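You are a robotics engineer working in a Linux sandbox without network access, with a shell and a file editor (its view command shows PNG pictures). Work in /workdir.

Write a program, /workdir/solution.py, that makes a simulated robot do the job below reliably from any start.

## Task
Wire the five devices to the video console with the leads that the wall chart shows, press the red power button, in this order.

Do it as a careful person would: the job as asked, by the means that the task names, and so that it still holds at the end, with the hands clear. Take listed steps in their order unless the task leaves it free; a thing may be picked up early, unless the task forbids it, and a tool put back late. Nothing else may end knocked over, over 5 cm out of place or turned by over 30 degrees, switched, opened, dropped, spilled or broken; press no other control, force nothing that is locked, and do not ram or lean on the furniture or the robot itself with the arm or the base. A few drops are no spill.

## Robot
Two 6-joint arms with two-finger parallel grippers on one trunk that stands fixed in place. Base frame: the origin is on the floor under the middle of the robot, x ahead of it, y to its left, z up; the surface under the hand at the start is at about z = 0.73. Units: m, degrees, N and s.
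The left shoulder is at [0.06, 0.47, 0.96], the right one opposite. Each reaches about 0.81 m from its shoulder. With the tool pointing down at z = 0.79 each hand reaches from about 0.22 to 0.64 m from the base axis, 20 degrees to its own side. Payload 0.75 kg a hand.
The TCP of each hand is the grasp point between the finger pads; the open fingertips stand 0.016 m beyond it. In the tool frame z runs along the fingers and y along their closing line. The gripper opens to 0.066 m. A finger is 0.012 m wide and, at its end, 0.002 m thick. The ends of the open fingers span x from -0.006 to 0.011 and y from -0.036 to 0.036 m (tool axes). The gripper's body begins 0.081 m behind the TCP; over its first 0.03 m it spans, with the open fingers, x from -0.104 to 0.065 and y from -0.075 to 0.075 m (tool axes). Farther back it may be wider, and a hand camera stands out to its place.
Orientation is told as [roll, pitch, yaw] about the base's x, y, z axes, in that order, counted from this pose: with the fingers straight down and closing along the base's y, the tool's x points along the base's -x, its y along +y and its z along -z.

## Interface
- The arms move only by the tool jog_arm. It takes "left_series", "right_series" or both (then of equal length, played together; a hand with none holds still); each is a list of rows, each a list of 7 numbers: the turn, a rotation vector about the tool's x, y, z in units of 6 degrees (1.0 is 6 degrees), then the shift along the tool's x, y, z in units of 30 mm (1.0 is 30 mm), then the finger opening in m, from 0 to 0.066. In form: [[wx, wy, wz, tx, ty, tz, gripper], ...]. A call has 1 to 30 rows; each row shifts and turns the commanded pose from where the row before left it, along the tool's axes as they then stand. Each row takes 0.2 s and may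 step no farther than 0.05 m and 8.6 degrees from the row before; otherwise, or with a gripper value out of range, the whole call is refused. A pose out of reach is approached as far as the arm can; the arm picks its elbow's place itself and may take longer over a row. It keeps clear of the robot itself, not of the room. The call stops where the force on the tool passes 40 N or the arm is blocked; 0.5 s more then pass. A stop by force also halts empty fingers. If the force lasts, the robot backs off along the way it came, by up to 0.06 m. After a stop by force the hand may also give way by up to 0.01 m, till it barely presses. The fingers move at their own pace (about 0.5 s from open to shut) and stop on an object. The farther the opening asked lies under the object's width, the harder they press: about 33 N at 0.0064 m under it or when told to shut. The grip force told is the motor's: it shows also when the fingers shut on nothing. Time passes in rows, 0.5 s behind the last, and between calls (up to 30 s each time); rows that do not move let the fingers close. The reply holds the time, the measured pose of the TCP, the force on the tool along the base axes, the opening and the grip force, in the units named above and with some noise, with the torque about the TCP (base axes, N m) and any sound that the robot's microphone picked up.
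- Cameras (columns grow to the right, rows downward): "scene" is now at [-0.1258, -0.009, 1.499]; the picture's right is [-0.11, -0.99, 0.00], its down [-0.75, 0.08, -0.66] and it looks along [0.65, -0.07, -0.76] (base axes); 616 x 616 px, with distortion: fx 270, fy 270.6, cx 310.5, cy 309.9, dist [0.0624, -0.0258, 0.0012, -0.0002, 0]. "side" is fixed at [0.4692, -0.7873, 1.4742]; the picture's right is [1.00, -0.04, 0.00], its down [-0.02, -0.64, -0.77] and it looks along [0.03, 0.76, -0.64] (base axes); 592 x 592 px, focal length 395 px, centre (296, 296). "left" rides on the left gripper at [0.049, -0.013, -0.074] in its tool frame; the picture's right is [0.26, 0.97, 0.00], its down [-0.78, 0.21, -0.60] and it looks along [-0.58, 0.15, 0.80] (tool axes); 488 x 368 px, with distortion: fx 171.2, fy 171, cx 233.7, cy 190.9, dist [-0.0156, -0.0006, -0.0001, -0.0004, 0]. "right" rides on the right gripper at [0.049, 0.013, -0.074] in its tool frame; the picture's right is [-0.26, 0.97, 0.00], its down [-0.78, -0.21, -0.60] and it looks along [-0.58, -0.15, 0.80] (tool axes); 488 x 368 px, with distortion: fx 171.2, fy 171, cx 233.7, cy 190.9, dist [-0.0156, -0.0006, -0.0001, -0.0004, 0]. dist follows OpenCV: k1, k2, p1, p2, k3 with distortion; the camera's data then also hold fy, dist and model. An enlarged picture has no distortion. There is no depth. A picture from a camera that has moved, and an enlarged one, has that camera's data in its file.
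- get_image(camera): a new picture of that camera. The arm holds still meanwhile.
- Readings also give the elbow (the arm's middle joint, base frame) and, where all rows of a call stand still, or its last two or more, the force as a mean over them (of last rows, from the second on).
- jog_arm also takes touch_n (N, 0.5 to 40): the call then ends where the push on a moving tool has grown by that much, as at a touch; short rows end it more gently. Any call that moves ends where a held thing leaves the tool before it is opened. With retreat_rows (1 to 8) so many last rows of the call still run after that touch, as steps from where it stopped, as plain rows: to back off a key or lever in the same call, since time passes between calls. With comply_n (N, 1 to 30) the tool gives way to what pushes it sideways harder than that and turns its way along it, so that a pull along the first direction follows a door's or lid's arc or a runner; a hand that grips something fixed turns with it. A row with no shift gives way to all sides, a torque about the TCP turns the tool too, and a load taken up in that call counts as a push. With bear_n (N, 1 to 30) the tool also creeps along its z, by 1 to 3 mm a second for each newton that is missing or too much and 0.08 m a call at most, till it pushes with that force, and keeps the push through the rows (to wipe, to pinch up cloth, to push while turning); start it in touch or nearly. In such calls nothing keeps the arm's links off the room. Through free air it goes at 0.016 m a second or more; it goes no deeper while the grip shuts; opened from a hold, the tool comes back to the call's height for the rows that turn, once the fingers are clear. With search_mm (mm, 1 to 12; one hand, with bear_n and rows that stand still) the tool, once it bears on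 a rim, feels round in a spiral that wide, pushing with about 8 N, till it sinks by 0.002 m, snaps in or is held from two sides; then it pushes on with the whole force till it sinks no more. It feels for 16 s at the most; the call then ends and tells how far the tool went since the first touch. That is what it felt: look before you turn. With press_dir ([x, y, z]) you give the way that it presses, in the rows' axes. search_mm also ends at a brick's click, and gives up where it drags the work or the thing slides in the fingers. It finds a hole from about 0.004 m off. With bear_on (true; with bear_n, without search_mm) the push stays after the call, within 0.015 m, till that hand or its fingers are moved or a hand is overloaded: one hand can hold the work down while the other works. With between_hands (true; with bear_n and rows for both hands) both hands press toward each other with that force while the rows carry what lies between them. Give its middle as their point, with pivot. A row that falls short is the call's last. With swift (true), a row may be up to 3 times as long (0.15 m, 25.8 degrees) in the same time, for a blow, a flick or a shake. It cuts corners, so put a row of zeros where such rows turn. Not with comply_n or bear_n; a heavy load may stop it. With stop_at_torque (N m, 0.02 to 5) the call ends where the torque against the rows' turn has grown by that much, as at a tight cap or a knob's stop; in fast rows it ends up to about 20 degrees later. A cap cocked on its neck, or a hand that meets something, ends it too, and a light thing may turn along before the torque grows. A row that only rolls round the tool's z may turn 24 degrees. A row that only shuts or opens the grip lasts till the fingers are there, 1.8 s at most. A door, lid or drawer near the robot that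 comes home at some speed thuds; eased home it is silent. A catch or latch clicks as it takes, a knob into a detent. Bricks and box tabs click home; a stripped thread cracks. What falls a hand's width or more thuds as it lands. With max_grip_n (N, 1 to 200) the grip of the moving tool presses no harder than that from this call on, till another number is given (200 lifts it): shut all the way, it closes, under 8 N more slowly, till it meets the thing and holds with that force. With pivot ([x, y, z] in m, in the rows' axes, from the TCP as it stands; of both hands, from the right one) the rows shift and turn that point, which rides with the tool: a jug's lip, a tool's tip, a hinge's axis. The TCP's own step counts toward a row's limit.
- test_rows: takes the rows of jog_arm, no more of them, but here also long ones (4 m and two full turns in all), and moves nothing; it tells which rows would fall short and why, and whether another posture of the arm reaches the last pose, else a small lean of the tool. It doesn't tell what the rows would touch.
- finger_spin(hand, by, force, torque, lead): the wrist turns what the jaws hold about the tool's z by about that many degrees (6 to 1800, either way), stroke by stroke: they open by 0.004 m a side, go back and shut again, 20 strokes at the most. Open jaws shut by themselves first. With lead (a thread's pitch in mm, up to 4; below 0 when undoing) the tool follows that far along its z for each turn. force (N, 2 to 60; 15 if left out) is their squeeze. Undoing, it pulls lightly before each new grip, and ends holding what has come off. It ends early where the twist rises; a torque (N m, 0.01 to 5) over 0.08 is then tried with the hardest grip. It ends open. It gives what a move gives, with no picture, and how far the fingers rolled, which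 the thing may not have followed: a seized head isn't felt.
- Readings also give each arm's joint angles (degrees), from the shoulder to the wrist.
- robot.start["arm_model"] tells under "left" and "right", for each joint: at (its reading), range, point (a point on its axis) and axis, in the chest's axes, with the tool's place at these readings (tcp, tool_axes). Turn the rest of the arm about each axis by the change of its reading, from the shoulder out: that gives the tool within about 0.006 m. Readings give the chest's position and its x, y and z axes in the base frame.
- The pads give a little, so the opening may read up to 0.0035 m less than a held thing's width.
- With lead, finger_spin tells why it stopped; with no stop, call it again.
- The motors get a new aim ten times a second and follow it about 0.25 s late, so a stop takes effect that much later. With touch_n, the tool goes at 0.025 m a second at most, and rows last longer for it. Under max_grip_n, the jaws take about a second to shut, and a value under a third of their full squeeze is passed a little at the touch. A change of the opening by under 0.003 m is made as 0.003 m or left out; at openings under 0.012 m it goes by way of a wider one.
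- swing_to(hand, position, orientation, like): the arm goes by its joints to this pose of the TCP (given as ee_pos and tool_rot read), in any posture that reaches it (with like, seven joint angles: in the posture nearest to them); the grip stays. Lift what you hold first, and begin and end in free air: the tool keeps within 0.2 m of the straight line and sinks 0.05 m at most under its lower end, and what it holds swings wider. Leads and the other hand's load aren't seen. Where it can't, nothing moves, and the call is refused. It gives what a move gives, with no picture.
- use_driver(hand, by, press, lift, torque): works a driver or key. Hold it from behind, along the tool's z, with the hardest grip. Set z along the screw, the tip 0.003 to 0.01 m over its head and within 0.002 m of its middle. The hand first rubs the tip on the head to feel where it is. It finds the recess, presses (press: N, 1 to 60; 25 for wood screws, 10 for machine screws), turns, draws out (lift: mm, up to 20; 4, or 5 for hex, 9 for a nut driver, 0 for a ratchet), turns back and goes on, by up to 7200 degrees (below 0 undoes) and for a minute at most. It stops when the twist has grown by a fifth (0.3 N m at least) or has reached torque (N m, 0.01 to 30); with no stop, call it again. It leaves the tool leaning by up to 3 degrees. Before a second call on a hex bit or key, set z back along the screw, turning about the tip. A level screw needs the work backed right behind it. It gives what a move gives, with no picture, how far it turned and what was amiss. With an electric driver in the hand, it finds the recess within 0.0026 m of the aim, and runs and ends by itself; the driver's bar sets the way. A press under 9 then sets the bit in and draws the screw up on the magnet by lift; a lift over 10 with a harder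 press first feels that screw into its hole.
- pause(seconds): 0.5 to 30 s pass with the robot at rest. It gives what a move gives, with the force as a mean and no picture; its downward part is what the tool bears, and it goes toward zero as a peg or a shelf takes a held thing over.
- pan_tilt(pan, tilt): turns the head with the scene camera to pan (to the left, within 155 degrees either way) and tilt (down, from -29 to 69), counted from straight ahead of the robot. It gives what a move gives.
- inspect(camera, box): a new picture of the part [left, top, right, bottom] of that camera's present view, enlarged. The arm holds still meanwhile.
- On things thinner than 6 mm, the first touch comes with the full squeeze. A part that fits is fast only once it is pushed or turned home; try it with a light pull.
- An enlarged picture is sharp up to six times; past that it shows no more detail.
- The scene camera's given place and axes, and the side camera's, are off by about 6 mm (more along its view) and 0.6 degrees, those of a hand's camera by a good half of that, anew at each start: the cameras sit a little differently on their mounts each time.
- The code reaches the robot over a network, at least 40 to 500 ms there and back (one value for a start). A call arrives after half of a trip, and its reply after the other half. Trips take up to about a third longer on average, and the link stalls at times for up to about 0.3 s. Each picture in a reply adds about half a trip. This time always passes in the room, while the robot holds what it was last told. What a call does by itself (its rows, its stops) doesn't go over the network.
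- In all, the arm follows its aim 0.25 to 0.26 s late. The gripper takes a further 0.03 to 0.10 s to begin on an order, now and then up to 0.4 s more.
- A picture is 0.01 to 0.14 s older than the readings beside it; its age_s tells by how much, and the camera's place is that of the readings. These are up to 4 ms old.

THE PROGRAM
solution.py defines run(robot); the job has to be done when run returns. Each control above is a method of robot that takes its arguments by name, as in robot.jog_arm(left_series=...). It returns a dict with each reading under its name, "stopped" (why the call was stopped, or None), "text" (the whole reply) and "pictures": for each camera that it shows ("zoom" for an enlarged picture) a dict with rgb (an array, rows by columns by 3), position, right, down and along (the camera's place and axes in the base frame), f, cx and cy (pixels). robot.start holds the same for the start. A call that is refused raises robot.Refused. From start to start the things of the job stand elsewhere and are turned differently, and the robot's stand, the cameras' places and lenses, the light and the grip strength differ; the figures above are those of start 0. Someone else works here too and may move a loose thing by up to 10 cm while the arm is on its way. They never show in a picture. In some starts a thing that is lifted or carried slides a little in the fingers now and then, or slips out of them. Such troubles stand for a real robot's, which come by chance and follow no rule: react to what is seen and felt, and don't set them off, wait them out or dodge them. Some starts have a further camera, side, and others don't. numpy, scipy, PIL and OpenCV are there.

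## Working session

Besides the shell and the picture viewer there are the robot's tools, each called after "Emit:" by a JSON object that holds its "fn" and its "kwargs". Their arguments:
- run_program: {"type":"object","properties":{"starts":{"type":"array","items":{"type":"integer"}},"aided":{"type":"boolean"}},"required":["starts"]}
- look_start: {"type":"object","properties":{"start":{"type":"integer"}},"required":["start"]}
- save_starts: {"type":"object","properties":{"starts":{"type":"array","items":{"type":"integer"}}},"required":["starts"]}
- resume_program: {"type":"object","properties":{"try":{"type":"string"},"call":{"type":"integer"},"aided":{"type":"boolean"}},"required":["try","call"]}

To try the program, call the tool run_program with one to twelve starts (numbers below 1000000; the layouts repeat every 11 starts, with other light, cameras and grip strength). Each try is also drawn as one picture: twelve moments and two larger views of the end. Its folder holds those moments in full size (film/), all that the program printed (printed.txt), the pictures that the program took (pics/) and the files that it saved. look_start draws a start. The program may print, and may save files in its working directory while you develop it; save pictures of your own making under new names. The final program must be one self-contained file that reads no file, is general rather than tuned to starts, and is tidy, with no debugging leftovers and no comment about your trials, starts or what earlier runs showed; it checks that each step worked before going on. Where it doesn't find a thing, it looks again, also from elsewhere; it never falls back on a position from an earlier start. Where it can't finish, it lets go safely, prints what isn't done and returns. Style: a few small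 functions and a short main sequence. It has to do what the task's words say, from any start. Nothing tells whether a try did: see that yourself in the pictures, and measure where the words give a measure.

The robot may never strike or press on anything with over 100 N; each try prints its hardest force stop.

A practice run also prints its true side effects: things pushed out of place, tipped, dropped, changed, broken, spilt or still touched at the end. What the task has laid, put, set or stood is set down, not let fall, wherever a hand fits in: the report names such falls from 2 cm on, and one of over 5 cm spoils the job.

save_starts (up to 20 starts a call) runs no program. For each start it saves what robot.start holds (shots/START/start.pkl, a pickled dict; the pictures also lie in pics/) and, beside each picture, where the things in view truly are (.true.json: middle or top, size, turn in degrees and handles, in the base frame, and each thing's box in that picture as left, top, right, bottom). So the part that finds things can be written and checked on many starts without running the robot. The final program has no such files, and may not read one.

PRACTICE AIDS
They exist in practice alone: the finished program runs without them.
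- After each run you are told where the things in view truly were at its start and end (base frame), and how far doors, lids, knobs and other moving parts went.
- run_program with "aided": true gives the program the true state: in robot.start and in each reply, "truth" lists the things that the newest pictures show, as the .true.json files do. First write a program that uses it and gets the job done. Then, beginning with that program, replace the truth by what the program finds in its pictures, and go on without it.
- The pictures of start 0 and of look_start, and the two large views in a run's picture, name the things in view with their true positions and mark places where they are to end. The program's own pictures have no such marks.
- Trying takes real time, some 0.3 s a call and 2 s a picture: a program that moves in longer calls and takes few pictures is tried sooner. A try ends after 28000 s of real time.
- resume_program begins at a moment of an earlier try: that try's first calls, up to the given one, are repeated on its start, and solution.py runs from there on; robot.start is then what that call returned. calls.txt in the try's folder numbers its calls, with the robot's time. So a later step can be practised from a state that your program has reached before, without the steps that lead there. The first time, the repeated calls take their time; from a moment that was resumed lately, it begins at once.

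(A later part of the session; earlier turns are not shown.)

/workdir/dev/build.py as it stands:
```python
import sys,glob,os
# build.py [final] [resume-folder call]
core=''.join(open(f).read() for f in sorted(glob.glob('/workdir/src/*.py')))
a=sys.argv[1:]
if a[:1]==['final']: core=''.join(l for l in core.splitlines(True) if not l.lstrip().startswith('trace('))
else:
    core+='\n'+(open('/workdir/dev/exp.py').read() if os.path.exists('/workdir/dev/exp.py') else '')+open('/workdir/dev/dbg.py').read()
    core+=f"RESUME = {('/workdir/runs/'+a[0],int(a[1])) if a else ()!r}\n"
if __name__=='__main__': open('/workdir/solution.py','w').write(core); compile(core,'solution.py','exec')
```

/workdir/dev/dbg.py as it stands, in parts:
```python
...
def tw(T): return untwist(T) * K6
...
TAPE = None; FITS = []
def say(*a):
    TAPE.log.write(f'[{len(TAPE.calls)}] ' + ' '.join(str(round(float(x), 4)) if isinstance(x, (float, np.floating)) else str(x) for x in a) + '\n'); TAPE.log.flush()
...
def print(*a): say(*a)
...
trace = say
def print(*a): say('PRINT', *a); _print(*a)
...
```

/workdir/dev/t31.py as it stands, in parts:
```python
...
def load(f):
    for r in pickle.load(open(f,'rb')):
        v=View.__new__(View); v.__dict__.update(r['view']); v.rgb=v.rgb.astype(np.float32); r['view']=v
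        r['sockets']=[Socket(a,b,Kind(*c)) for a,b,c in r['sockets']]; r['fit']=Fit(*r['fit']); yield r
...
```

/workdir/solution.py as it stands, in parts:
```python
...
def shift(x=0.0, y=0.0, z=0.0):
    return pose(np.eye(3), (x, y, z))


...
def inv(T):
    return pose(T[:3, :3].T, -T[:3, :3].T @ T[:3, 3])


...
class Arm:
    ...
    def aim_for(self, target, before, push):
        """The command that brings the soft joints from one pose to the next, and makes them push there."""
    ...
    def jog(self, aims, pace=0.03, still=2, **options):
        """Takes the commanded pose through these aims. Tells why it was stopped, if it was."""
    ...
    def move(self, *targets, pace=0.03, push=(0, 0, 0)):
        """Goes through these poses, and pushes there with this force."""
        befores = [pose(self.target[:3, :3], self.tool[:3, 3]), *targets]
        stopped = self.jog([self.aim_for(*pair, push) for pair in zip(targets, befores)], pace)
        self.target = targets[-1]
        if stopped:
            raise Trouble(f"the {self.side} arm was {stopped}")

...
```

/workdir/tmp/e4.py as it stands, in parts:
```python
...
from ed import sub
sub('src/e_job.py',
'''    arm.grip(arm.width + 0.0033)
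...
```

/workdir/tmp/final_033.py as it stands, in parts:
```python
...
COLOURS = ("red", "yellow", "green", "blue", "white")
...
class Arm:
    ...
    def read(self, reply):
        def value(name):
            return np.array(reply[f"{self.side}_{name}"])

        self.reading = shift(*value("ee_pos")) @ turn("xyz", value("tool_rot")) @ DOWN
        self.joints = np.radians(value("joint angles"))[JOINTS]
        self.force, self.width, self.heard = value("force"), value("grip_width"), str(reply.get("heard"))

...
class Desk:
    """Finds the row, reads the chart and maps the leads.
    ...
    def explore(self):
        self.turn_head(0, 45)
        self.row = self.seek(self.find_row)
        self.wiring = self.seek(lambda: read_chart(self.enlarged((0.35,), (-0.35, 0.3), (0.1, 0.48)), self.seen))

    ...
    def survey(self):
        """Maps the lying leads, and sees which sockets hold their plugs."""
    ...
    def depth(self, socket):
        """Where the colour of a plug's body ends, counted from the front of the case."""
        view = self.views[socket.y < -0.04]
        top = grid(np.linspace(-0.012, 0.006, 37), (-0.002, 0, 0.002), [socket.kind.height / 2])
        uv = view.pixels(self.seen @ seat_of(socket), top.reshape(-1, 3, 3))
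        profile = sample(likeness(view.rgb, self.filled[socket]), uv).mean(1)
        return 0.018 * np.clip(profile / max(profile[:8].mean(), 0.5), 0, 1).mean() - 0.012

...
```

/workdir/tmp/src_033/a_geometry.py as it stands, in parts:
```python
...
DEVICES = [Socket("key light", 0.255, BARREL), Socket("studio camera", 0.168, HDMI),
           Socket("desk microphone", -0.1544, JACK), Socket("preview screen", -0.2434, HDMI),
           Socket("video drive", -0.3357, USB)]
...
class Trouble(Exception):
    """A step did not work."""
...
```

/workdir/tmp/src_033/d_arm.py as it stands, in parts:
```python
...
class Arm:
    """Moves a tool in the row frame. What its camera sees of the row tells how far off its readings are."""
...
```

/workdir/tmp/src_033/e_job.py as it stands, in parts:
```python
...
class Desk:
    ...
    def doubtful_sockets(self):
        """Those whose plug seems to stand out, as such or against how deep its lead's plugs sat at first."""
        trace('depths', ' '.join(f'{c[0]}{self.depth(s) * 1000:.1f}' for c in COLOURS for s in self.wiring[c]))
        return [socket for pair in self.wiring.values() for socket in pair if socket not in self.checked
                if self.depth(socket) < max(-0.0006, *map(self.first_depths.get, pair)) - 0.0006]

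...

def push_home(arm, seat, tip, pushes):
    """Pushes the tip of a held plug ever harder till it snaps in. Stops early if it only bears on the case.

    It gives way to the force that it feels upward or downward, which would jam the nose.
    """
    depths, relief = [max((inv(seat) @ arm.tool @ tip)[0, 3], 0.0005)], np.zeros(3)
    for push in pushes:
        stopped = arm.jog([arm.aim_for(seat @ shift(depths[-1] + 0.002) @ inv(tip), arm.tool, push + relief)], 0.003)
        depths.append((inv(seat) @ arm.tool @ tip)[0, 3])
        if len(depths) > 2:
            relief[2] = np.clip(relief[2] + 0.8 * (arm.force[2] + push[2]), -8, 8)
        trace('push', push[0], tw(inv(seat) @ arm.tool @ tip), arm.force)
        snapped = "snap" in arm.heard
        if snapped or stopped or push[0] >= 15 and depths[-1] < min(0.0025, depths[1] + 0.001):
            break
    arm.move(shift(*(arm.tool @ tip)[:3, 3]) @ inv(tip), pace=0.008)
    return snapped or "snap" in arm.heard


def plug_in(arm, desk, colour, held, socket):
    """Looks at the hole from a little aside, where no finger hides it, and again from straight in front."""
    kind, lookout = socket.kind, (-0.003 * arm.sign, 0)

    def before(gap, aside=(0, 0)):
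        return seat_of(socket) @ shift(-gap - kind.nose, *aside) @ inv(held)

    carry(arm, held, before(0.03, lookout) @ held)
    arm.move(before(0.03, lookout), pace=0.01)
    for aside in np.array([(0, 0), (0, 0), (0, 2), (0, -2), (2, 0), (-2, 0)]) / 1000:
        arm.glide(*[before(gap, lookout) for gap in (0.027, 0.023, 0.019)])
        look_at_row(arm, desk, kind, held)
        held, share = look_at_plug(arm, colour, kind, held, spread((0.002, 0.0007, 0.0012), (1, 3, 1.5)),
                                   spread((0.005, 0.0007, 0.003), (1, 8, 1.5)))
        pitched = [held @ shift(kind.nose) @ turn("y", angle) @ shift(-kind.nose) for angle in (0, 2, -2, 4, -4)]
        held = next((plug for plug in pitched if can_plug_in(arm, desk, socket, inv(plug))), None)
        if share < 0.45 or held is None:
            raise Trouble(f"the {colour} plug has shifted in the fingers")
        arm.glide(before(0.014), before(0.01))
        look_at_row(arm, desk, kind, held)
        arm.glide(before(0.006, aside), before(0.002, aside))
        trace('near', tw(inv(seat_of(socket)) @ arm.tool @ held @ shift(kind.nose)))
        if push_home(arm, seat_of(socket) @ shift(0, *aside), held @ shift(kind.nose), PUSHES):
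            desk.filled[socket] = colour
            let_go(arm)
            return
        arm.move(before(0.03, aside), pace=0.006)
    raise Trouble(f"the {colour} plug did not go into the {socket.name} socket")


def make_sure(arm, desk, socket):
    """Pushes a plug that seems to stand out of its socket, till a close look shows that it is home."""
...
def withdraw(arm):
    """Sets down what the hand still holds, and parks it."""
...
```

View /workdir/tmp/a.png

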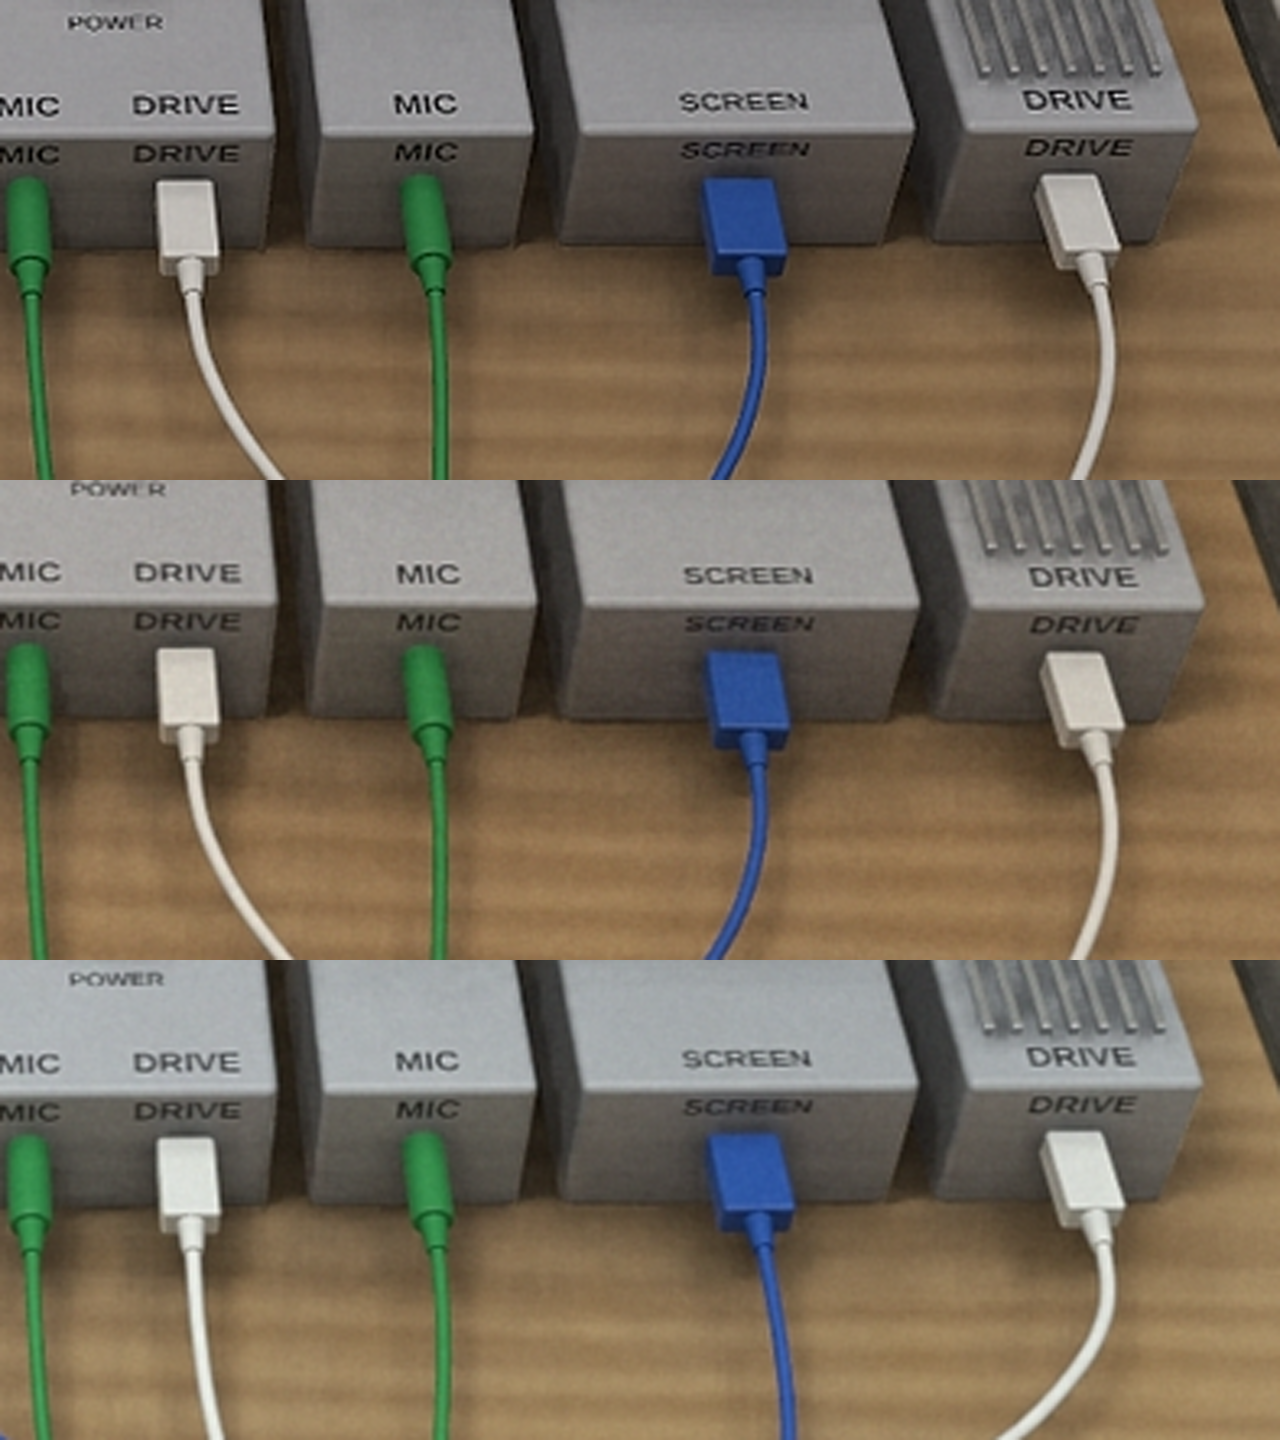

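```bash
cd /workdir && grep -h -A9 "RESULT . True" runs/030*/log.txt runs/029*/log.txt | grep "RESULT\|pull\|pop" | cut -c1-60 | head -24; cat > dev/t37.py <<'E'
# depth of each seated plug over the surveys of a try
import sys,glob,os,json; B=sys.argv[1:]; sys.argv=['x']
exec(open('/workdir/tmp/final_033.py').read())
class End(Exception): pass
class Fake:
    def __init__(s,d):
        f=sorted(glob.glob(d+'/pics/*.png'),key=lambda p:int(os.path.basename(p).split('_')[0])); s.q=[]
        for p in f:
            if 'scene' in p or 'zoom' in p:
                j=json.load(open(p[:-4]+'.json'))
                if j['position'][2]>1.3: s.q.append((p,j))
        s.start=dict(pictures=dict(scene=s.next()))
    def next(s):
        if not s.q: raise End
        p,j=s.q.pop(0); return dict(j,rgb=cv2.imread(p)[:,:,::-1])
    def pan_tilt(s,**k): pass
    def get_image(s,**k): return dict(pictures=dict(scene=s.next()))
    def inspect(s,**k): return dict(pictures=dict(zoom=s.next()))
for d in sorted(sum((glob.glob(f'/workdir/runs/{b}*') for b in B),[])):
    R=Fake(d); desk=Desk(R); desk.explore(); f0=R.q[0][1]['f']; H=[]
    while len(R.q)>1 and abs(R.q[0][1]['f']-f0)<1:
        desk.survey(); H.append(({s:desk.depth(s)*1e3 for s in desk.filled},dict(desk.first_depths)))
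    k=next(i for i,(h,_) in enumerate(H) if len(h)==10); h,first=H[k]
    S=[(c,s) for c in COLOURS for s in desk.wiring[c]]
    print(d[-12:],'drop',' '.join(f'{c[0]}{first[s]*1e3-h[s]:4.1f}' for c,s in S),'| vs pair',' '.join(f"{max(first[t] for t in desk.wiring[c])*1e3-h[s]:4.1f}" for c,s in S),'checks',len(H)-1-k,flush=True)
E
OMP_NUM_THREADS=1 python3 dev/t37.py 031 033 034
```

```text
[56] RESULT 1 True 7 11.3
[57] pull 0 [11.15 -3.11 -0.12  0.11 -0.32 -0.42] [ 5.60 -4.
[58] pull 5 [11.12 -2.73  0.05 -0.14 -0.37 -0.24] [11.30 -5.
[59] pull 10 [ 9.67 -2.32  0.14 -0.04 -0.18 -0.20] [10.60 -3
[60] pull 14 [ 7.48 -2.12  0.10  0.14 -0.06 -0.10] [11.80 -1
[61]    HEARD heard: pop
[61] pull 18 [-27.56 -26.41  -7.89   0.39   1.77  -2.66] [ 0
[80] RESULT 0 True 7 11.0
[81] pull 0 [10.85 -1.23  0.83  0.11 -0.39  0.07] [ 1.70 -1.
[82] pull 5 [10.95 -0.47  0.92  0.11 -0.38  0.18] [ 7.90 -1.
[83] pull 10 [10.43 -0.16  0.95  0.21 -0.28  0.21] [ 8.80 -0
[84] pull 14 [ 8.55  0.22  1.01  0.38 -0.29  0.01] [12.40 -1
[85]    HEARD heard: pop
[85] pull 18 [-30.53 -28.51  -7.72   0.38   1.78  -2.69] [ 0
[103] RESULT 1 True 6 11.2
[104] pull 0 [10.82 -0.84 -0.00  0.32 -0.14  0.14] [ 4.90 -3
[105] pull 5 [11.01 -0.27  0.33  0.32 -0.31  0.25] [ 7.90 -1
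[106] pull 10 [10.62  0.17  0.41  0.23 -0.20  0.40] [ 8.80  
[107] pull 14 [ 8.84  0.51  0.46  0.33 -0.11  0.25] [ 11.20 
[108]    HEARD heard: pop
[108] pull 18 [-28.63 -29.79  -5.67   0.48   1.92  -2.60] [ 
[126] RESULT 0 True 6 11.2
[127] pull 0 [10.96 -0.45  0.97 -0.03 -0.34  0.06] [ 3.60 -3
[128] pull 5 [10.99  0.11  1.13 -0.03 -0.48  0.37] [ 9.10 -2
031_start202 drop r-0.1 r 0.0 y 0.0 y 0.0 g 0.1 g-0.1 b 0.1 b 0.0 w-0.0 w-0.0 | vs pair -0.1  0.1  0.0  0.1  0.1  0.1  0.1  0.3  0.3 -0.0 checks 0
031_start203 drop r 0.3 r 0.1 y 0.0 y-0.0 g 0.1 g 0.1 b 0.0 b 0.0 w 1.0 w-0.0 | vs pair  0.3  0.1  0.0  0.1  0.1  0.2  0.1  0.0  1.4 -0.0 checks 1
031_start207 drop r-0.1 r 0.1 y 0.0 y 0.1 g 0.1 g-0.2 b-0.1 b-0.0 w-0.1 w 0.0 | vs pair -0.1  0.2  0.0  0.4  0.1 -0.0 -0.1  0.0 -0.1  0.0 checks 0
031_start209 drop r 0.1 r 0.2 y 0.0 y 0.1 g-0.0 g-0.1 b 0.1 b 0.1 w 0.0 w-0.0 | vs pair  0.8  0.2  0.8  0.1  0.4 -0.1  0.2  0.1  0.9 -0.0 checks 3
033_start300 drop r-0.0 r 0.2 y 0.0 y 0.1 g 0.2 g 0.1 b 0.0 b-0.2 w 0.1 w 0.0 | vs pair -0.0  0.2  0.0  0.1  0.2  0.2  0.0  0.7  0.1  0.2 checks 1
033_start301 drop r 0.3 r 0.2 y 0.0 y-0.0 g 0.1 g-0.3 b 0.4 b 0.0 w-0.0 w-0.1 | vs pair  0.3  0.4  0.1 -0.0  0.1  2.4  0.4  0.7  0.1 -0.1 checks 2
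033_start302 drop r 0.2 r-0.1 y 0.0 y-0.0 g 0.0 g-0.3 b 0.1 b 0.0 w 0.3 w-0.0 | vs pair  0.2  0.3  0.0  0.2  0.0  5.7  0.3  0.0  0.3 -0.0 checks 1
033_start303 drop r 0.0 r 0.0 y 0.0 y 0.0 g-0.0 g 0.0 b 0.0 b 0.0 w-0.0 w 0.0 | vs pair  0.1  0.0  0.0  0.0 -0.0  0.0  0.0  0.6  0.4  0.0 checks 0
034_start304 drop r 0.2 r 0.0 y 0.2 y 0.1 g-0.0 g 0.2 b 0.5 b 0.1 w 0.1 w 0.0 | vs pair  0.2  0.0  0.2  0.2 -0.0  0.3  0.7  0.1  0.6  0.0 checks 2
034_start305 drop r 0.0 r 0.1 y 0.0 y 0.1 g 0.1 g-0.1 b 0.0 b 0.0 w 0.0 w 0.0 | vs pair  0.3  0.1  0.2  0.1  0.1  0.2  0.2  0.0  0.0  0.1 checks 0
034_start306 drop r 0.0 r 0.1 y 0.0 y 0.1 g 0.2 g-0.0 b 0.1 b-0.1 w 0.0 w 0.0 | vs pair  0.0  0.4  0.1  0.1  0.2  0.3  0.2 -0.1  0.0  0.1 checks 0
034_start307 drop r 0.0 r 0.0 y-0.0 y 0.0 g 0.0 g-0.2 b 0.1 b 0.0 w 0.0 w-0.0 | vs pair  0.1  0.0 -0.0  0.1  0.0  0.0  0.1  0.1  0.0  1.1 checks 1
```

```bash
cd /workdir && ls runs/034_start306/film | head -20 | tr '\n' ' '; cat > dev/t38.py <<'E'
import glob,re,numpy as np
nums=lambda s:[float(x) for x in re.findall(r'-?\d+\.?\d*',s)]
N=dict(r=9,b=9,w=9,y=10,g=14); R=[]
for f in sorted(glob.glob('/workdir/runs/0[23]*_start*/log.txt')):
    P=None
    for l in open(f):
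        t=re.sub(r'^\[\d+\] *','',l)
        if t.startswith('====='): c=t.split()[1][0]; P=None
        elif t.startswith(('sure','tug','pull')): P=None
        elif t.startswith('near'): P=[]; snap=False
        elif P is not None and 'snap' in t: snap=True
        elif P is not None and t.startswith('push'):
            P.append(nums(t))
            if snap:
                if len(P)>1: R.append((c,P[-2][1]-N[c],P[-1][1]-N[c],f[14:27]))
                P=None
for c in 'rbwyg':
    a=np.array([r[1:3] for r in R if r[0]==c]); print(c,len(a),'last without snap, top',np.sort(a[:,0])[-6:],'with snap, low',np.sort(a[:,1])[:6],'median',np.median(a[:,1]))
E
python3 dev/t38.py; for f in runs/0[12]*_start*/log.txt; do s=${f#*start}; s=${s%/*}; if [ $((s % 11)) = 9 ]; then echo $f $(grep -h depths $f | head -1); fi; done
```

```text
00_0s.png 01_21s.png 02_96s.png 03_121s.png 04_187s.png 05_266s.png 06_430s.png 07_580s.png 08_750s.png 09_946s.png 10_1292s.png 11_1459s.png r 75 last without snap, top [-2.19 -1.96 -1.83 -0.83 -0.25 -0.12] with snap, low [-2.14 -0.78 -0.3  -0.08 -0.03 -0.02] median 0.9600000000000009
b 76 last without snap, top [-1.13 -0.94 -0.88 -0.73 -0.69 -0.04] with snap, low [-0.82 -0.47 -0.39 -0.13  0.    0.  ] median 1.0700000000000003
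w 72 last without snap, top [-1.79 -1.71 -1.62 -1.5  -1.05 -0.6 ] with snap, low [-1.38 -1.15 -0.67 -0.56 -0.52 -0.44] median 0.625
y 87 last without snap, top [-0.81 -0.81 -0.69 -0.68 -0.44  0.29] with snap, low [-1.32 -0.39 -0.26 -0.25 -0.02 -0.02] median 0.8300000000000001
g 73 last without snap, top [-0.3   0.16  0.25  0.35  0.91  1.1 ] with snap, low [0.14 0.37 0.5  0.56 0.66 0.89] median 1.7599999999999998
runs/015_start20/log.txt
runs/020_start31/log.txt [447] depths r-0.2 r-0.2 y-0.4 y-1.3 g1.1 g1.2 b1.1 b0.9 w-1.1 w-0.4
runs/024_start42/log.txt [468] depths r-0.2 r-0.1 y-0.4 y-1.2 g1.1 g1.4 b1.2 b1.2 w-1.1 w-0.6
```

```bash
cd /workdir && grep -n "swing_to" runs/034_start306/calls.txt | tail -3; cat > dev/exp.py <<'E'

def wire(arms, desk):
    if not RESUME: raise Trouble('calibration only')
    desk.survey(); desk.doubtful_sockets()
    make_sure(arms[1], desk, DEVICES[3]); withdraw(arms[1])
    desk.survey(); desk.doubtful_sockets()
    raise Trouble('experiment over')
E
python3 dev/build.py
```

```text
465:465 1317.0 s swing_to
515:515 1416.7 s swing_to
535:535 1458.5 s swing_to
```

Emit:
{"fn": "resume_program", "kwargs": {"try": "034_start306", "call": 0}}

```text
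refused: call: 1 to 536 in that try
```

Emit:
{"fn": "save_starts", "kwargs": {"starts": [306]}}

```text
shots/306: start.pkl, pics/000_scene.true.json, pics/000_right.true.json, pics/000_left.true.json, pics/000_side.true.json
```

```bash
cd /workdir && cat >> dev/exp.py <<'E'
_init = Arm.__init__
def init(self, robot, side):
    if not RESUME:
        import pickle; robot.start = pickle.load(open('/workdir/shots/306/start.pkl', 'rb'))
    _init(self, robot, side); self.aim = self.home
Arm.__init__ = init
E
python3 dev/build.py; ls shots/306
```

```text
pics
start.pkl
```

Emit:
{"fn": "resume_program", "kwargs": {"try": "034_start306", "call": 4}}

```text
start 306: the program ran to its end; ended at 63 s after 26 calls; force stops 0; side effects: none; picture: runs/036_start306/film.png
truly, at the start (base frame, m): yellow lead middle [0.335, -0.047, 0.732]; yellow plug middle [0.461, -0.015, 0.736], turned -92.0 degrees; yellow plug middle [0.458, -0.087, 0.736], turned -92.0 degrees; red lead middle [0.286, 0.259, 0.733]; red plug middle [0.416, 0.276, 0.735], turned -95.0 degrees; red plug middle [0.403, 0.204, 0.735], turned -98.0 degrees; green lead middle [0.32, 0.158, 0.732]; green plug middle [0.448, 0.121, 0.736], turned -118.0 degrees; green plug middle [0.408, 0.06, 0.736], turned -125.0 degrees; blue lead middle [0.27, -0.296, 0.734]; blue plug middle [0.399, -0.282, 0.736], turned -98.0 degrees; blue plug middle [0.388, -0.352, 0.735], turned -102.0 degrees; white lead middle [0.319, -0.239, 0.732]; white plug middle [0.407, -0.142, 0.735], turned -58.0 degrees; white plug middle [0.445, -0.203, 0.735], turned -59.0 degrees; red power button middle [0.591, -0.063, 0.789], slid to -0.0 (shut 0.0, open 0.003)
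truly, at the end (base frame, m): yellow lead middle [0.335, -0.047, 0.732]; yellow plug middle [0.461, -0.015, 0.736], turned -92.0 degrees; yellow plug middle [0.458, -0.087, 0.736], turned -92.0 degrees; red lead middle [0.286, 0.259, 0.733]; red plug middle [0.416, 0.276, 0.735], turned -95.0 degrees; red plug middle [0.403, 0.204, 0.735], turned -98.0 degrees; green lead middle [0.32, 0.158, 0.732]; green plug middle [0.448, 0.121, 0.736], turned -118.0 degrees; green plug middle [0.408, 0.06, 0.736], turned -125.0 degrees; blue lead middle [0.27, -0.296, 0.734]; blue plug middle [0.399, -0.282, 0.736], turned -98.0 degrees; blue plug middle [0.388, -0.352, 0.735], turned -102.0 degrees; white lead middle [0.319, -0.239, 0.732]; white plug middle [0.407, -0.142, 0.735], turned -58.0 degrees; white plug middle [0.445, -0.203, 0.735], turned -59.0 degrees; red power button middle [0.591, -0.063, 0.789], slid to -0.0 (shut 0.0, open 0.003)
truly, parts that move: red power button slides from 0 (shut) to 3 (open) mm: -0 at the start, -0 to -0 on the way, -0 at the end
Stopped because calibration only. Not done: the key light socket, the studio camera socket, the desk microphone socket, the preview screen socket, the video drive socket, the console CAM socket, the console LIGHT socket, the console SCREEN socket, the console MIC socket, the console DRIVE socket, the power button.
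```

```bash
cd /workdir && cat >> dev/exp.py <<'E'
_sv = Desk.survey
def sv(self):
    m = _sv(self)
    for c in TAPE.calls[-2:]:
        for x in c[2].get('truth') or []:
            if 'plug' in x.get('name', ''): say('TRUE', {k: v for k, v in x.items() if 'box' not in k})
    return m
Desk.survey = sv
E
python3 dev/build.py 036_start306 26
```

```text
(no output)
```

Emit:
{"fn": "resume_program", "kwargs": {"try": "034_start306", "call": 515, "aided": true}}

```text
start 306: the program ran to its end; ended at 1488 s after 30 calls; force stops 0; side effects: none; picture: runs/037_start306/film.png
truly, at the start (base frame, m): yellow lead middle [0.335, -0.047, 0.732]; yellow plug middle [0.461, -0.015, 0.736], turned -92.0 degrees; yellow plug middle [0.458, -0.087, 0.736], turned -92.0 degrees; red lead middle [0.286, 0.259, 0.733]; red plug middle [0.416, 0.276, 0.735], turned -95.0 degrees; red plug middle [0.403, 0.204, 0.735], turned -98.0 degrees; green lead middle [0.32, 0.158, 0.732]; green plug middle [0.448, 0.121, 0.736], turned -118.0 degrees; green plug middle [0.408, 0.06, 0.736], turned -125.0 degrees; blue lead middle [0.27, -0.296, 0.734]; blue plug middle [0.399, -0.282, 0.736], turned -98.0 degrees; blue plug middle [0.388, -0.352, 0.735], turned -102.0 degrees; white lead middle [0.319, -0.239, 0.732]; white plug middle [0.407, -0.142, 0.735], turned -58.0 degrees; white plug middle [0.445, -0.203, 0.735], turned -59.0 degrees; red power button middle [0.591, -0.063, 0.789], slid to -0.0 (shut 0.0, open 0.003)
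truly, at the end (base frame, m): yellow lead middle [0.395, 0.157, 0.745]; yellow plug middle [0.511, 0.262, 0.758], turned -90.0 degrees; yellow plug middle [0.511, 0.051, 0.758], turned -90.0 degrees; red lead middle [0.387, 0.131, 0.742]; red plug middle [0.51, 0.175, 0.758], turned -90.0 degrees; red plug middle [0.51, 0.095, 0.758], turned -90.0 degrees; green lead middle [0.387, -0.091, 0.741]; green plug middle [0.513, -0.037, 0.758], turned -90.0 degrees; green plug middle [0.513, -0.148, 0.758], turned -90.0 degrees; blue lead middle [0.399, -0.115, 0.745]; blue plug middle [0.51, 0.007, 0.757], turned -90.0 degrees; blue plug middle [0.51, -0.237, 0.758], turned -90.0 degrees; white lead middle [0.401, -0.207, 0.743]; white plug middle [0.511, -0.081, 0.758], turned -90.0 degrees; white plug middle [0.511, -0.33, 0.758], turned -90.0 degrees; red power button middle [0.591, -0.063, 0.789], slid to -0.0 (shut 0.0, open 0.003)
truly, parts that move: red power button slides from 0 (shut) to 3 (open) mm: -0 at the start, -0 to -0 on the way, -0 at the end
Stopped because experiment over. Not done: the power button.
```

```bash
cd /workdir && tail -n +12 runs/037_start306/log.txt | grep -v "seated" | cut -c1-220 | grep -v "TRUE.*\(red\|yellow\|green\)"
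```

```text
[23]   locate r True [-121 -200  119] moved [-3.61 12.01 -2.73] [ 0.35  0.63  0.23] share 0.97
[23]   locate r True [-151 -105  154] moved [-1.32 -0.11 -0.78] [-0.14 -0.49 -0.20] share 0.88
[23]   locate r True [-151 -109  155] moved [-7.59 -3.26  4.09] [-0.38 -1.57  0.26] share 0.85
[23]   locate r True [-198 -170  234] moved [ 1.60 -0.23  0.36] [-0.84 -0.10 -0.61] share 0.96
[23]   locate r True [-121 -201  118] moved [ 0.10  3.21 -0.55] [-0.18  0.53  0.03] share 0.97
[23]   locate r True [-151 -109  155] moved [-7.59 -3.26  4.09] [-0.38 -1.57  0.26] share 0.85
[23]   locate r True [-123 -201  118] moved [-1.18  5.14  0.35] [-0.11  0.56 -0.11] share 0.96
[23]   locate r True [-197 -168  234] moved [ 0.68 -0.68  0.66] [-0.20 -0.22 -0.16] share 0.95
[23]   locate r True [-120 -200  120] moved [-6.17  3.88  5.59] [-0.21  0.28  0.65] share 0.96
[23]   locate r True [-196 -167  235] moved [ 2.91 -5.80 -1.86] [-1.96 -1.76 -1.86] share 0.95
[23]   locate r True [-151 -105  155] moved [-1.46  0.52 -1.20] [-0.11 -0.39 -0.08] share 0.88
[23]   locate r True [-120 -200  120] moved [-6.17  3.88  5.59] [-0.21  0.28  0.65] share 0.96
[23]   locate r True [-151 -105  155] moved [ 0.52 -3.34 -2.04] [-0.98 -1.97 -1.32] share 0.88
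[23]   locate r True [-197 -167  234] moved [-0.25 -0.25  0.15] [ 0.03 -0.04 -0.04] share 0.95
[23] calibration [0.93, 0.94, 0.93, 0.92, 0.93, 0.93] 1.0
[26] park [ 3.65  1.30  4.13  0.25  1.20 -0.27]
[28] TRUE {'name': 'blue plug', 'centre': [0.51, 0.007, 0.757], 'size': [0.02, 0.011, 0.047], 'yaw': -90.0, 'tilt': 92, 'foot_top_z': [0.751, 0.764]}
[28] TRUE {'name': 'blue plug', 'centre': [0.509, -0.236, 0.758], 'size': [0.02, 0.011, 0.047], 'yaw': -92.0, 'tilt': 90, 'foot_top_z': [0.752, 0.764]}
[28] TRUE {'name': 'white plug', 'centre': [0.511, -0.081, 0.758], 'size': [0.016, 0.01, 0.047], 'yaw': -90.0, 'tilt': 90, 'foot_top_z': [0.753, 0.763]}
[28] TRUE {'name': 'white plug', 'centre': [0.511, -0.33, 0.758], 'size': [0.016, 0.01, 0.047], 'yaw': -90.0, 'tilt': 90, 'foot_top_z': [0.753, 0.763]}
[28] TRUE {'name': 'blue plug', 'centre': [0.51, 0.007, 0.757], 'size': [0.02, 0.011, 0.047], 'yaw': -90.0, 'tilt': 92, 'foot_top_z': [0.751, 0.764]}
[28] TRUE {'name': 'blue plug', 'centre': [0.509, -0.236, 0.758], 'size': [0.02, 0.011, 0.047], 'yaw': -92.0, 'tilt': 90, 'foot_top_z': [0.752, 0.764]}
[28] TRUE {'name': 'white plug', 'centre': [0.511, -0.081, 0.758], 'size': [0.016, 0.01, 0.047], 'yaw': -90.0, 'tilt': 90, 'foot_top_z': [0.753, 0.763]}
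[28] TRUE {'name': 'white plug', 'centre': [0.511, -0.33, 0.758], 'size': [0.016, 0.01, 0.047], 'yaw': -90.0, 'tilt': 90, 'foot_top_z': [0.753, 0.763]}
[28] depths r-0.4 r-0.9 y-0.5 y-0.4 g1.2 g1.1 b0.4 b0.7 w-0.7 w-0.8
[31]   locate r True [ -40 -250   75] moved [-0.61 -0.48 -1.72] [-0.00 -0.36  0.14] share 0.91
[32]   plug [-0.14 -0.40 -0.60 -0.07  0.03 -1.73] 0.93 w 29.0
[32]    truth  est [ -14.52 -243.26   27.43] true [  -5.99 -241.05   29.29] est-true [-8.53 -2.21 -1.85] base [ 509.00 -236.00  758.00]
[32] depth -0.0218 0.9346
[39]   shut 19.1 z 44.1 [-1.20 -0.80  0.30] [ 33  35 104 -44  22  73]
[40] push 1 [ 9.29  0.62 -0.53 -0.48  0.34  0.26] [-7.50 -1.80  7.70]
[41] push 5 [ 9.66  0.38 -0.65 -0.13  0.34 -0.04] [-7.60 -0.60  0.50]
[42] push 10 [10.32  0.29 -0.72 -0.14  0.45  0.25] [-14.80  -3.00   2.30]
[43] push 15 [10.65  0.03 -0.74 -0.33  0.53  0.15] [-20.70  -4.20   1.70]
[44] push 20 [11.40 -0.11 -0.26 -0.14  0.34 -0.35] [-25.90  -2.50   3.90]
[50]   locate r True [ -34 -243   85] moved [-0.08 -0.02  0.10] [-0.02  0.02  0.04] share 0.95
[51]   plug [ 1.38 -0.30 -0.75 -0.15 -0.64  0.03] 0.94 w 54.1
[51]    truth  est [ -13.25 -243.72   26.95] true [  -4.99 -242.05   29.29] est-true [-8.26 -1.67 -2.33] base [ 510.00 -237.00  758.00]
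[51] depth 1.2484 0.943
[54] park [ 1.58 -0.70  3.94  0.10  0.60 -0.00]
[56] TRUE {'name': 'blue plug', 'centre': [0.51, 0.007, 0.757], 'size': [0.02, 0.011, 0.047], 'yaw': -90.0, 'tilt': 92, 'foot_top_z': [0.751, 0.764]}
[56] TRUE {'name': 'blue plug', 'centre': [0.51, -0.237, 0.758], 'size': [0.02, 0.011, 0.047], 'yaw': -90.0, 'tilt': 90, 'foot_top_z': [0.752, 0.764]}
[56] TRUE {'name': 'white plug', 'centre': [0.511, -0.081, 0.758], 'size': [0.016, 0.01, 0.047], 'yaw': -90.0, 'tilt': 90, 'foot_top_z': [0.753, 0.763]}
[56] TRUE {'name': 'white plug', 'centre': [0.511, -0.33, 0.758], 'size': [0.016, 0.01, 0.047], 'yaw': -90.0, 'tilt': 90, 'foot_top_z': [0.753, 0.763]}
[56] TRUE {'name': 'blue plug', 'centre': [0.51, 0.007, 0.757], 'size': [0.02, 0.011, 0.047], 'yaw': -90.0, 'tilt': 92, 'foot_top_z': [0.751, 0.764]}
[56] TRUE {'name': 'blue plug', 'centre': [0.51, -0.237, 0.758], 'size': [0.02, 0.011, 0.047], 'yaw': -90.0, 'tilt': 90, 'foot_top_z': [0.752, 0.764]}
[56] TRUE {'name': 'white plug', 'centre': [0.511, -0.081, 0.758], 'size': [0.016, 0.01, 0.047], 'yaw': -90.0, 'tilt': 90, 'foot_top_z': [0.753, 0.763]}
[56] TRUE {'name': 'white plug', 'centre': [0.511, -0.33, 0.758], 'size': [0.016, 0.01, 0.047], 'yaw': -90.0, 'tilt': 90, 'foot_top_z': [0.753, 0.763]}
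[56] depths r-0.4 r-0.8 y-0.5 y-0.4 g1.2 g1.1 b1.2 b0.7 w-0.7 w-0.8
[56] PRINT Stopped because experiment over. Not done: the power button.
```

```bash
cd /workdir && : > dev/exp.py && python3 - <<'E'
s=open('src/e_job.py').read()
a=s.index("def push_home("); b=s.index("def plug_in(")
s=s[:a]+'''def push_home(arm, seat, tip, pushes):
    """Pushes the tip of a held plug ever harder till it snaps in, then once more so that it bottoms.

    It stops early if the tip only bears on the case, and gives way to an upward or downward force, which would jam it.
    """
    depths, relief = [max((inv(seat) @ arm.tool @ tip)[0, 3], 0.0005)], np.zeros(3)

    def push_on(force):
        stopped = arm.jog([arm.aim_for(seat @ shift(depths[-1] + 0.002) @ inv(tip), arm.tool, force + relief)], 0.003)
        depths.append((inv(seat) @ arm.tool @ tip)[0, 3])
        trace('push', force[0], tw(inv(seat) @ arm.tool @ tip), arm.force)
        return stopped

    for push in pushes:
        stopped, snapped = push_on(push), "snap" in arm.heard
        if snapped and not stopped:
            push_on((20, 0, 0))
        if snapped or stopped or push[0] >= 15 and depths[-1] < min(0.0025, depths[1] + 0.001):
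            break
        if len(depths) > 2:
            relief[2] = np.clip(relief[2] + 0.8 * (arm.force[2] + push[2]), -8, 8)
    arm.move(shift(*(arm.tool @ tip)[:3, 3]) @ inv(tip), pace=0.008)
    return snapped or "snap" in arm.heard


'''+s[b:]
open('src/e_job.py','w').write(s)
E
python3 dev/build.py final && cp solution.py tmp/final_038.py && awk 'length>120' solution.py | wc -l && diff tmp/final_033.py solution.py
```

```text
0
1089c1089
<     """Pushes the tip of a held plug ever harder till it snaps in. Stops early if it only bears on the case.
---
>     """Pushes the tip of a held plug ever harder till it snaps in, then once more so that it bottoms.
1091c1091
<     It gives way to the force that it feels upward or downward, which would jam the nose.
---
>     It stops early if the tip only bears on the case, and gives way to an upward or downward force, which would jam it.
1094,1095c1094,1096
<     for push in pushes:
<         stopped = arm.jog([arm.aim_for(seat @ shift(depths[-1] + 0.002) @ inv(tip), arm.tool, push + relief)], 0.003)
---
> 
>     def push_on(force):
>         stopped = arm.jog([arm.aim_for(seat @ shift(depths[-1] + 0.002) @ inv(tip), arm.tool, force + relief)], 0.003)
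1097,1099c1098,1103
<         if len(depths) > 2:
<             relief[2] = np.clip(relief[2] + 0.8 * (arm.force[2] + push[2]), -8, 8)
<         snapped = "snap" in arm.heard
---
>         return stopped
> 
>     for push in pushes:
>         stopped, snapped = push_on(push), "snap" in arm.heard
>         if snapped and not stopped:
>             push_on((20, 0, 0))
1101a1106,1107
>         if len(depths) > 2:
>             relief[2] = np.clip(relief[2] + 0.8 * (arm.force[2] + push[2]), -8, 8)
```

Emit:
{"fn": "run_program", "kwargs": {"starts": [317,308,309]}}

```text
start 317: the program ran to its end; ended at 1379 s after 606 calls; force stops 0; side effects: none; picture: runs/038_start317/film.png
truly, at the start (base frame, m): yellow lead middle [0.335, -0.047, 0.732]; yellow plug middle [0.461, -0.015, 0.736], turned -92.0 degrees; yellow plug middle [0.458, -0.087, 0.736], turned -92.0 degrees; red lead middle [0.286, 0.259, 0.733]; red plug middle [0.416, 0.276, 0.735], turned -95.0 degrees; red plug middle [0.403, 0.204, 0.735], turned -98.0 degrees; green lead middle [0.319, 0.158, 0.732]; green plug middle [0.448, 0.121, 0.736], turned -118.0 degrees; green plug middle [0.408, 0.06, 0.736], turned -125.0 degrees; blue lead middle [0.27, -0.296, 0.734]; blue plug middle [0.399, -0.282, 0.736], turned -98.0 degrees; blue plug middle [0.388, -0.352, 0.735], turned -102.0 degrees; white lead middle [0.32, -0.239, 0.732]; white plug middle [0.407, -0.142, 0.735], turned -58.0 degrees; white plug middle [0.445, -0.203, 0.735], turned -59.0 degrees; red power button middle [0.591, -0.063, 0.789], slid to -0.0 (shut 0.0, open 0.003)
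truly, at the end (base frame, m): yellow lead middle [0.395, 0.156, 0.744]; yellow plug middle [0.511, 0.262, 0.758], turned -89.0 degrees; yellow plug middle [0.511, 0.051, 0.758], turned -90.0 degrees; red lead middle [0.387, 0.132, 0.742]; red plug middle [0.51, 0.175, 0.758], turned -90.0 degrees; red plug middle [0.51, 0.095, 0.758], turned -90.0 degrees; green lead middle [0.388, -0.088, 0.741]; green plug middle [0.513, -0.037, 0.758], turned -90.0 degrees; green plug middle [0.513, -0.148, 0.758], turned -90.0 degrees; blue lead middle [0.399, -0.114, 0.745]; blue plug middle [0.51, 0.007, 0.758], turned -90.0 degrees; blue plug middle [0.51, -0.237, 0.758], turned -91.0 degrees; white lead middle [0.401, -0.206, 0.744]; white plug middle [0.511, -0.081, 0.758], turned -90.0 degrees; white plug middle [0.511, -0.33, 0.758], turned -90.0 degrees; red power button middle [0.591, -0.063, 0.789], slid to -0.0 (shut 0.0, open 0.003)
truly, parts that move: red power button slides from 0 (shut) to 3 (open) mm: -0 at the start, -0 to 3 on the way, -0 at the end
The five devices are wired and the console is on.

start 308: the program ran to its end; ended at 1201 s after 516 calls; force stops 0; side effects: none; picture: runs/038_start308/film.png
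truly, at the start (base frame, m): yellow lead middle [0.317, -0.094, 0.732]; yellow plug middle [0.415, -0.008, 0.736], turned -64.0 degrees; yellow plug middle [0.446, -0.073, 0.736], turned -64.0 degrees; red lead middle [0.35, 0.24, 0.732]; red plug middle [0.462, 0.307, 0.735], turned -75.0 degrees; red plug middle [0.48, 0.237, 0.735], turned -75.0 degrees; green lead middle [0.345, 0.039, 0.732]; green plug middle [0.437, 0.134, 0.736], turned -59.0 degrees; green plug middle [0.473, 0.072, 0.736], turned -59.0 degrees; blue lead middle [0.295, -0.353, 0.732]; blue plug middle [0.398, -0.274, 0.735], turned -68.0 degrees; blue plug middle [0.424, -0.34, 0.735], turned -68.0 degrees; white lead middle [0.289, -0.223, 0.732]; white plug middle [0.382, -0.133, 0.735], turned -62.0 degrees; white plug middle [0.416, -0.196, 0.735], turned -62.0 degrees; red power button middle [0.591, -0.063, 0.789], slid to -0.0 (shut 0.0, open 0.003)
truly, at the end (base frame, m): yellow lead middle [0.395, 0.157, 0.744]; yellow plug middle [0.511, 0.262, 0.758], turned -90.0 degrees; yellow plug middle [0.511, 0.051, 0.758], turned -90.0 degrees; red lead middle [0.387, 0.131, 0.742]; red plug middle [0.51, 0.175, 0.758], turned -90.0 degrees; red plug middle [0.51, 0.095, 0.758], turned -90.0 degrees; green lead middle [0.387, -0.099, 0.742]; green plug middle [0.513, -0.037, 0.758], turned -90.0 degrees; green plug middle [0.513, -0.148, 0.758], turned -90.0 degrees; blue lead middle [0.399, -0.116, 0.747]; blue plug middle [0.51, 0.007, 0.758], turned -90.0 degrees; blue plug middle [0.51, -0.237, 0.758], turned -90.0 degrees; white lead middle [0.401, -0.205, 0.743]; white plug middle [0.51, -0.081, 0.758], turned -90.0 degrees; white plug middle [0.511, -0.33, 0.758], turned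 -90.0 degrees; red power button middle [0.591, -0.063, 0.789], slid to -0.0 (shut 0.0, open 0.003)
truly, parts that move: red power button slides from 0 (shut) to 3 (open) mm: -0 at the start, -0 to 3 on the way, -0 at the end
A step went wrong: the right arm was stopped in row 8 (right hand): the held thing left the tool; the commanded pose is now the measured one.
The five devices are wired and the console is on.

start 309: the program ran to its end; ended at 1275 s after 519 calls; force stops 0; side effects: none; picture: runs/038_start309/film.png
truly, at the start (base frame, m): yellow lead middle [0.323, -0.09, 0.732]; yellow plug middle [0.422, -0.006, 0.736], turned -66.0 degrees; yellow plug middle [0.452, -0.072, 0.736], turned -66.0 degrees; red lead middle [0.301, 0.128, 0.734]; red plug middle [0.385, 0.228, 0.736], turned -56.0 degrees; red plug middle [0.425, 0.167, 0.736], turned -56.0 degrees; green lead middle [0.335, 0.144, 0.733]; green plug middle [0.466, 0.112, 0.736], turned -120.0 degrees; green plug middle [0.426, 0.05, 0.736], turned -115.0 degrees; blue lead middle [0.311, -0.323, 0.732]; blue plug middle [0.435, -0.29, 0.735], turned -83.0 degrees; blue plug middle [0.436, -0.362, 0.735], turned -95.0 degrees; white lead middle [0.316, -0.229, 0.732]; white plug middle [0.421, -0.153, 0.735], turned -68.0 degrees; white plug middle [0.447, -0.22, 0.735], turned -70.0 degrees; red power button middle [0.591, -0.063, 0.789], slid to -0.0 (shut 0.0, open 0.003)
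truly, at the end (base frame, m): yellow lead middle [0.395, 0.158, 0.744]; yellow plug middle [0.511, 0.262, 0.758], turned -90.0 degrees; yellow plug middle [0.511, 0.051, 0.757], turned -90.0 degrees; red lead middle [0.387, 0.14, 0.741]; red plug middle [0.51, 0.175, 0.758], turned -90.0 degrees; red plug middle [0.511, 0.095, 0.758], turned -90.0 degrees; green lead middle [0.387, -0.096, 0.742]; green plug middle [0.513, -0.037, 0.758], turned -90.0 degrees; green plug middle [0.513, -0.148, 0.758], turned -90.0 degrees; blue lead middle [0.399, -0.116, 0.745]; blue plug middle [0.51, 0.007, 0.758], turned -90.0 degrees; blue plug middle [0.511, -0.237, 0.758], turned -90.0 degrees; white lead middle [0.401, -0.206, 0.742]; white plug middle [0.51, -0.081, 0.758], turned -90.0 degrees; white plug middle [0.51, -0.33, 0.758], turned -90.0 degrees; red power button middle [0.591, -0.063, 0.789], slid to -0.0 (shut 0.0, open 0.003)
truly, parts that move: red power button slides from 0 (shut) to 3 (open) mm: -0 at the start, -0 to 3 on the way, -0 at the end
The five devices are wired and the console is on.
```

```bash
cd /workdir && cmp solution.py tmp/final_038.py && echo same; wc -l solution.py
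```

```text
same
1471 solution.py
```

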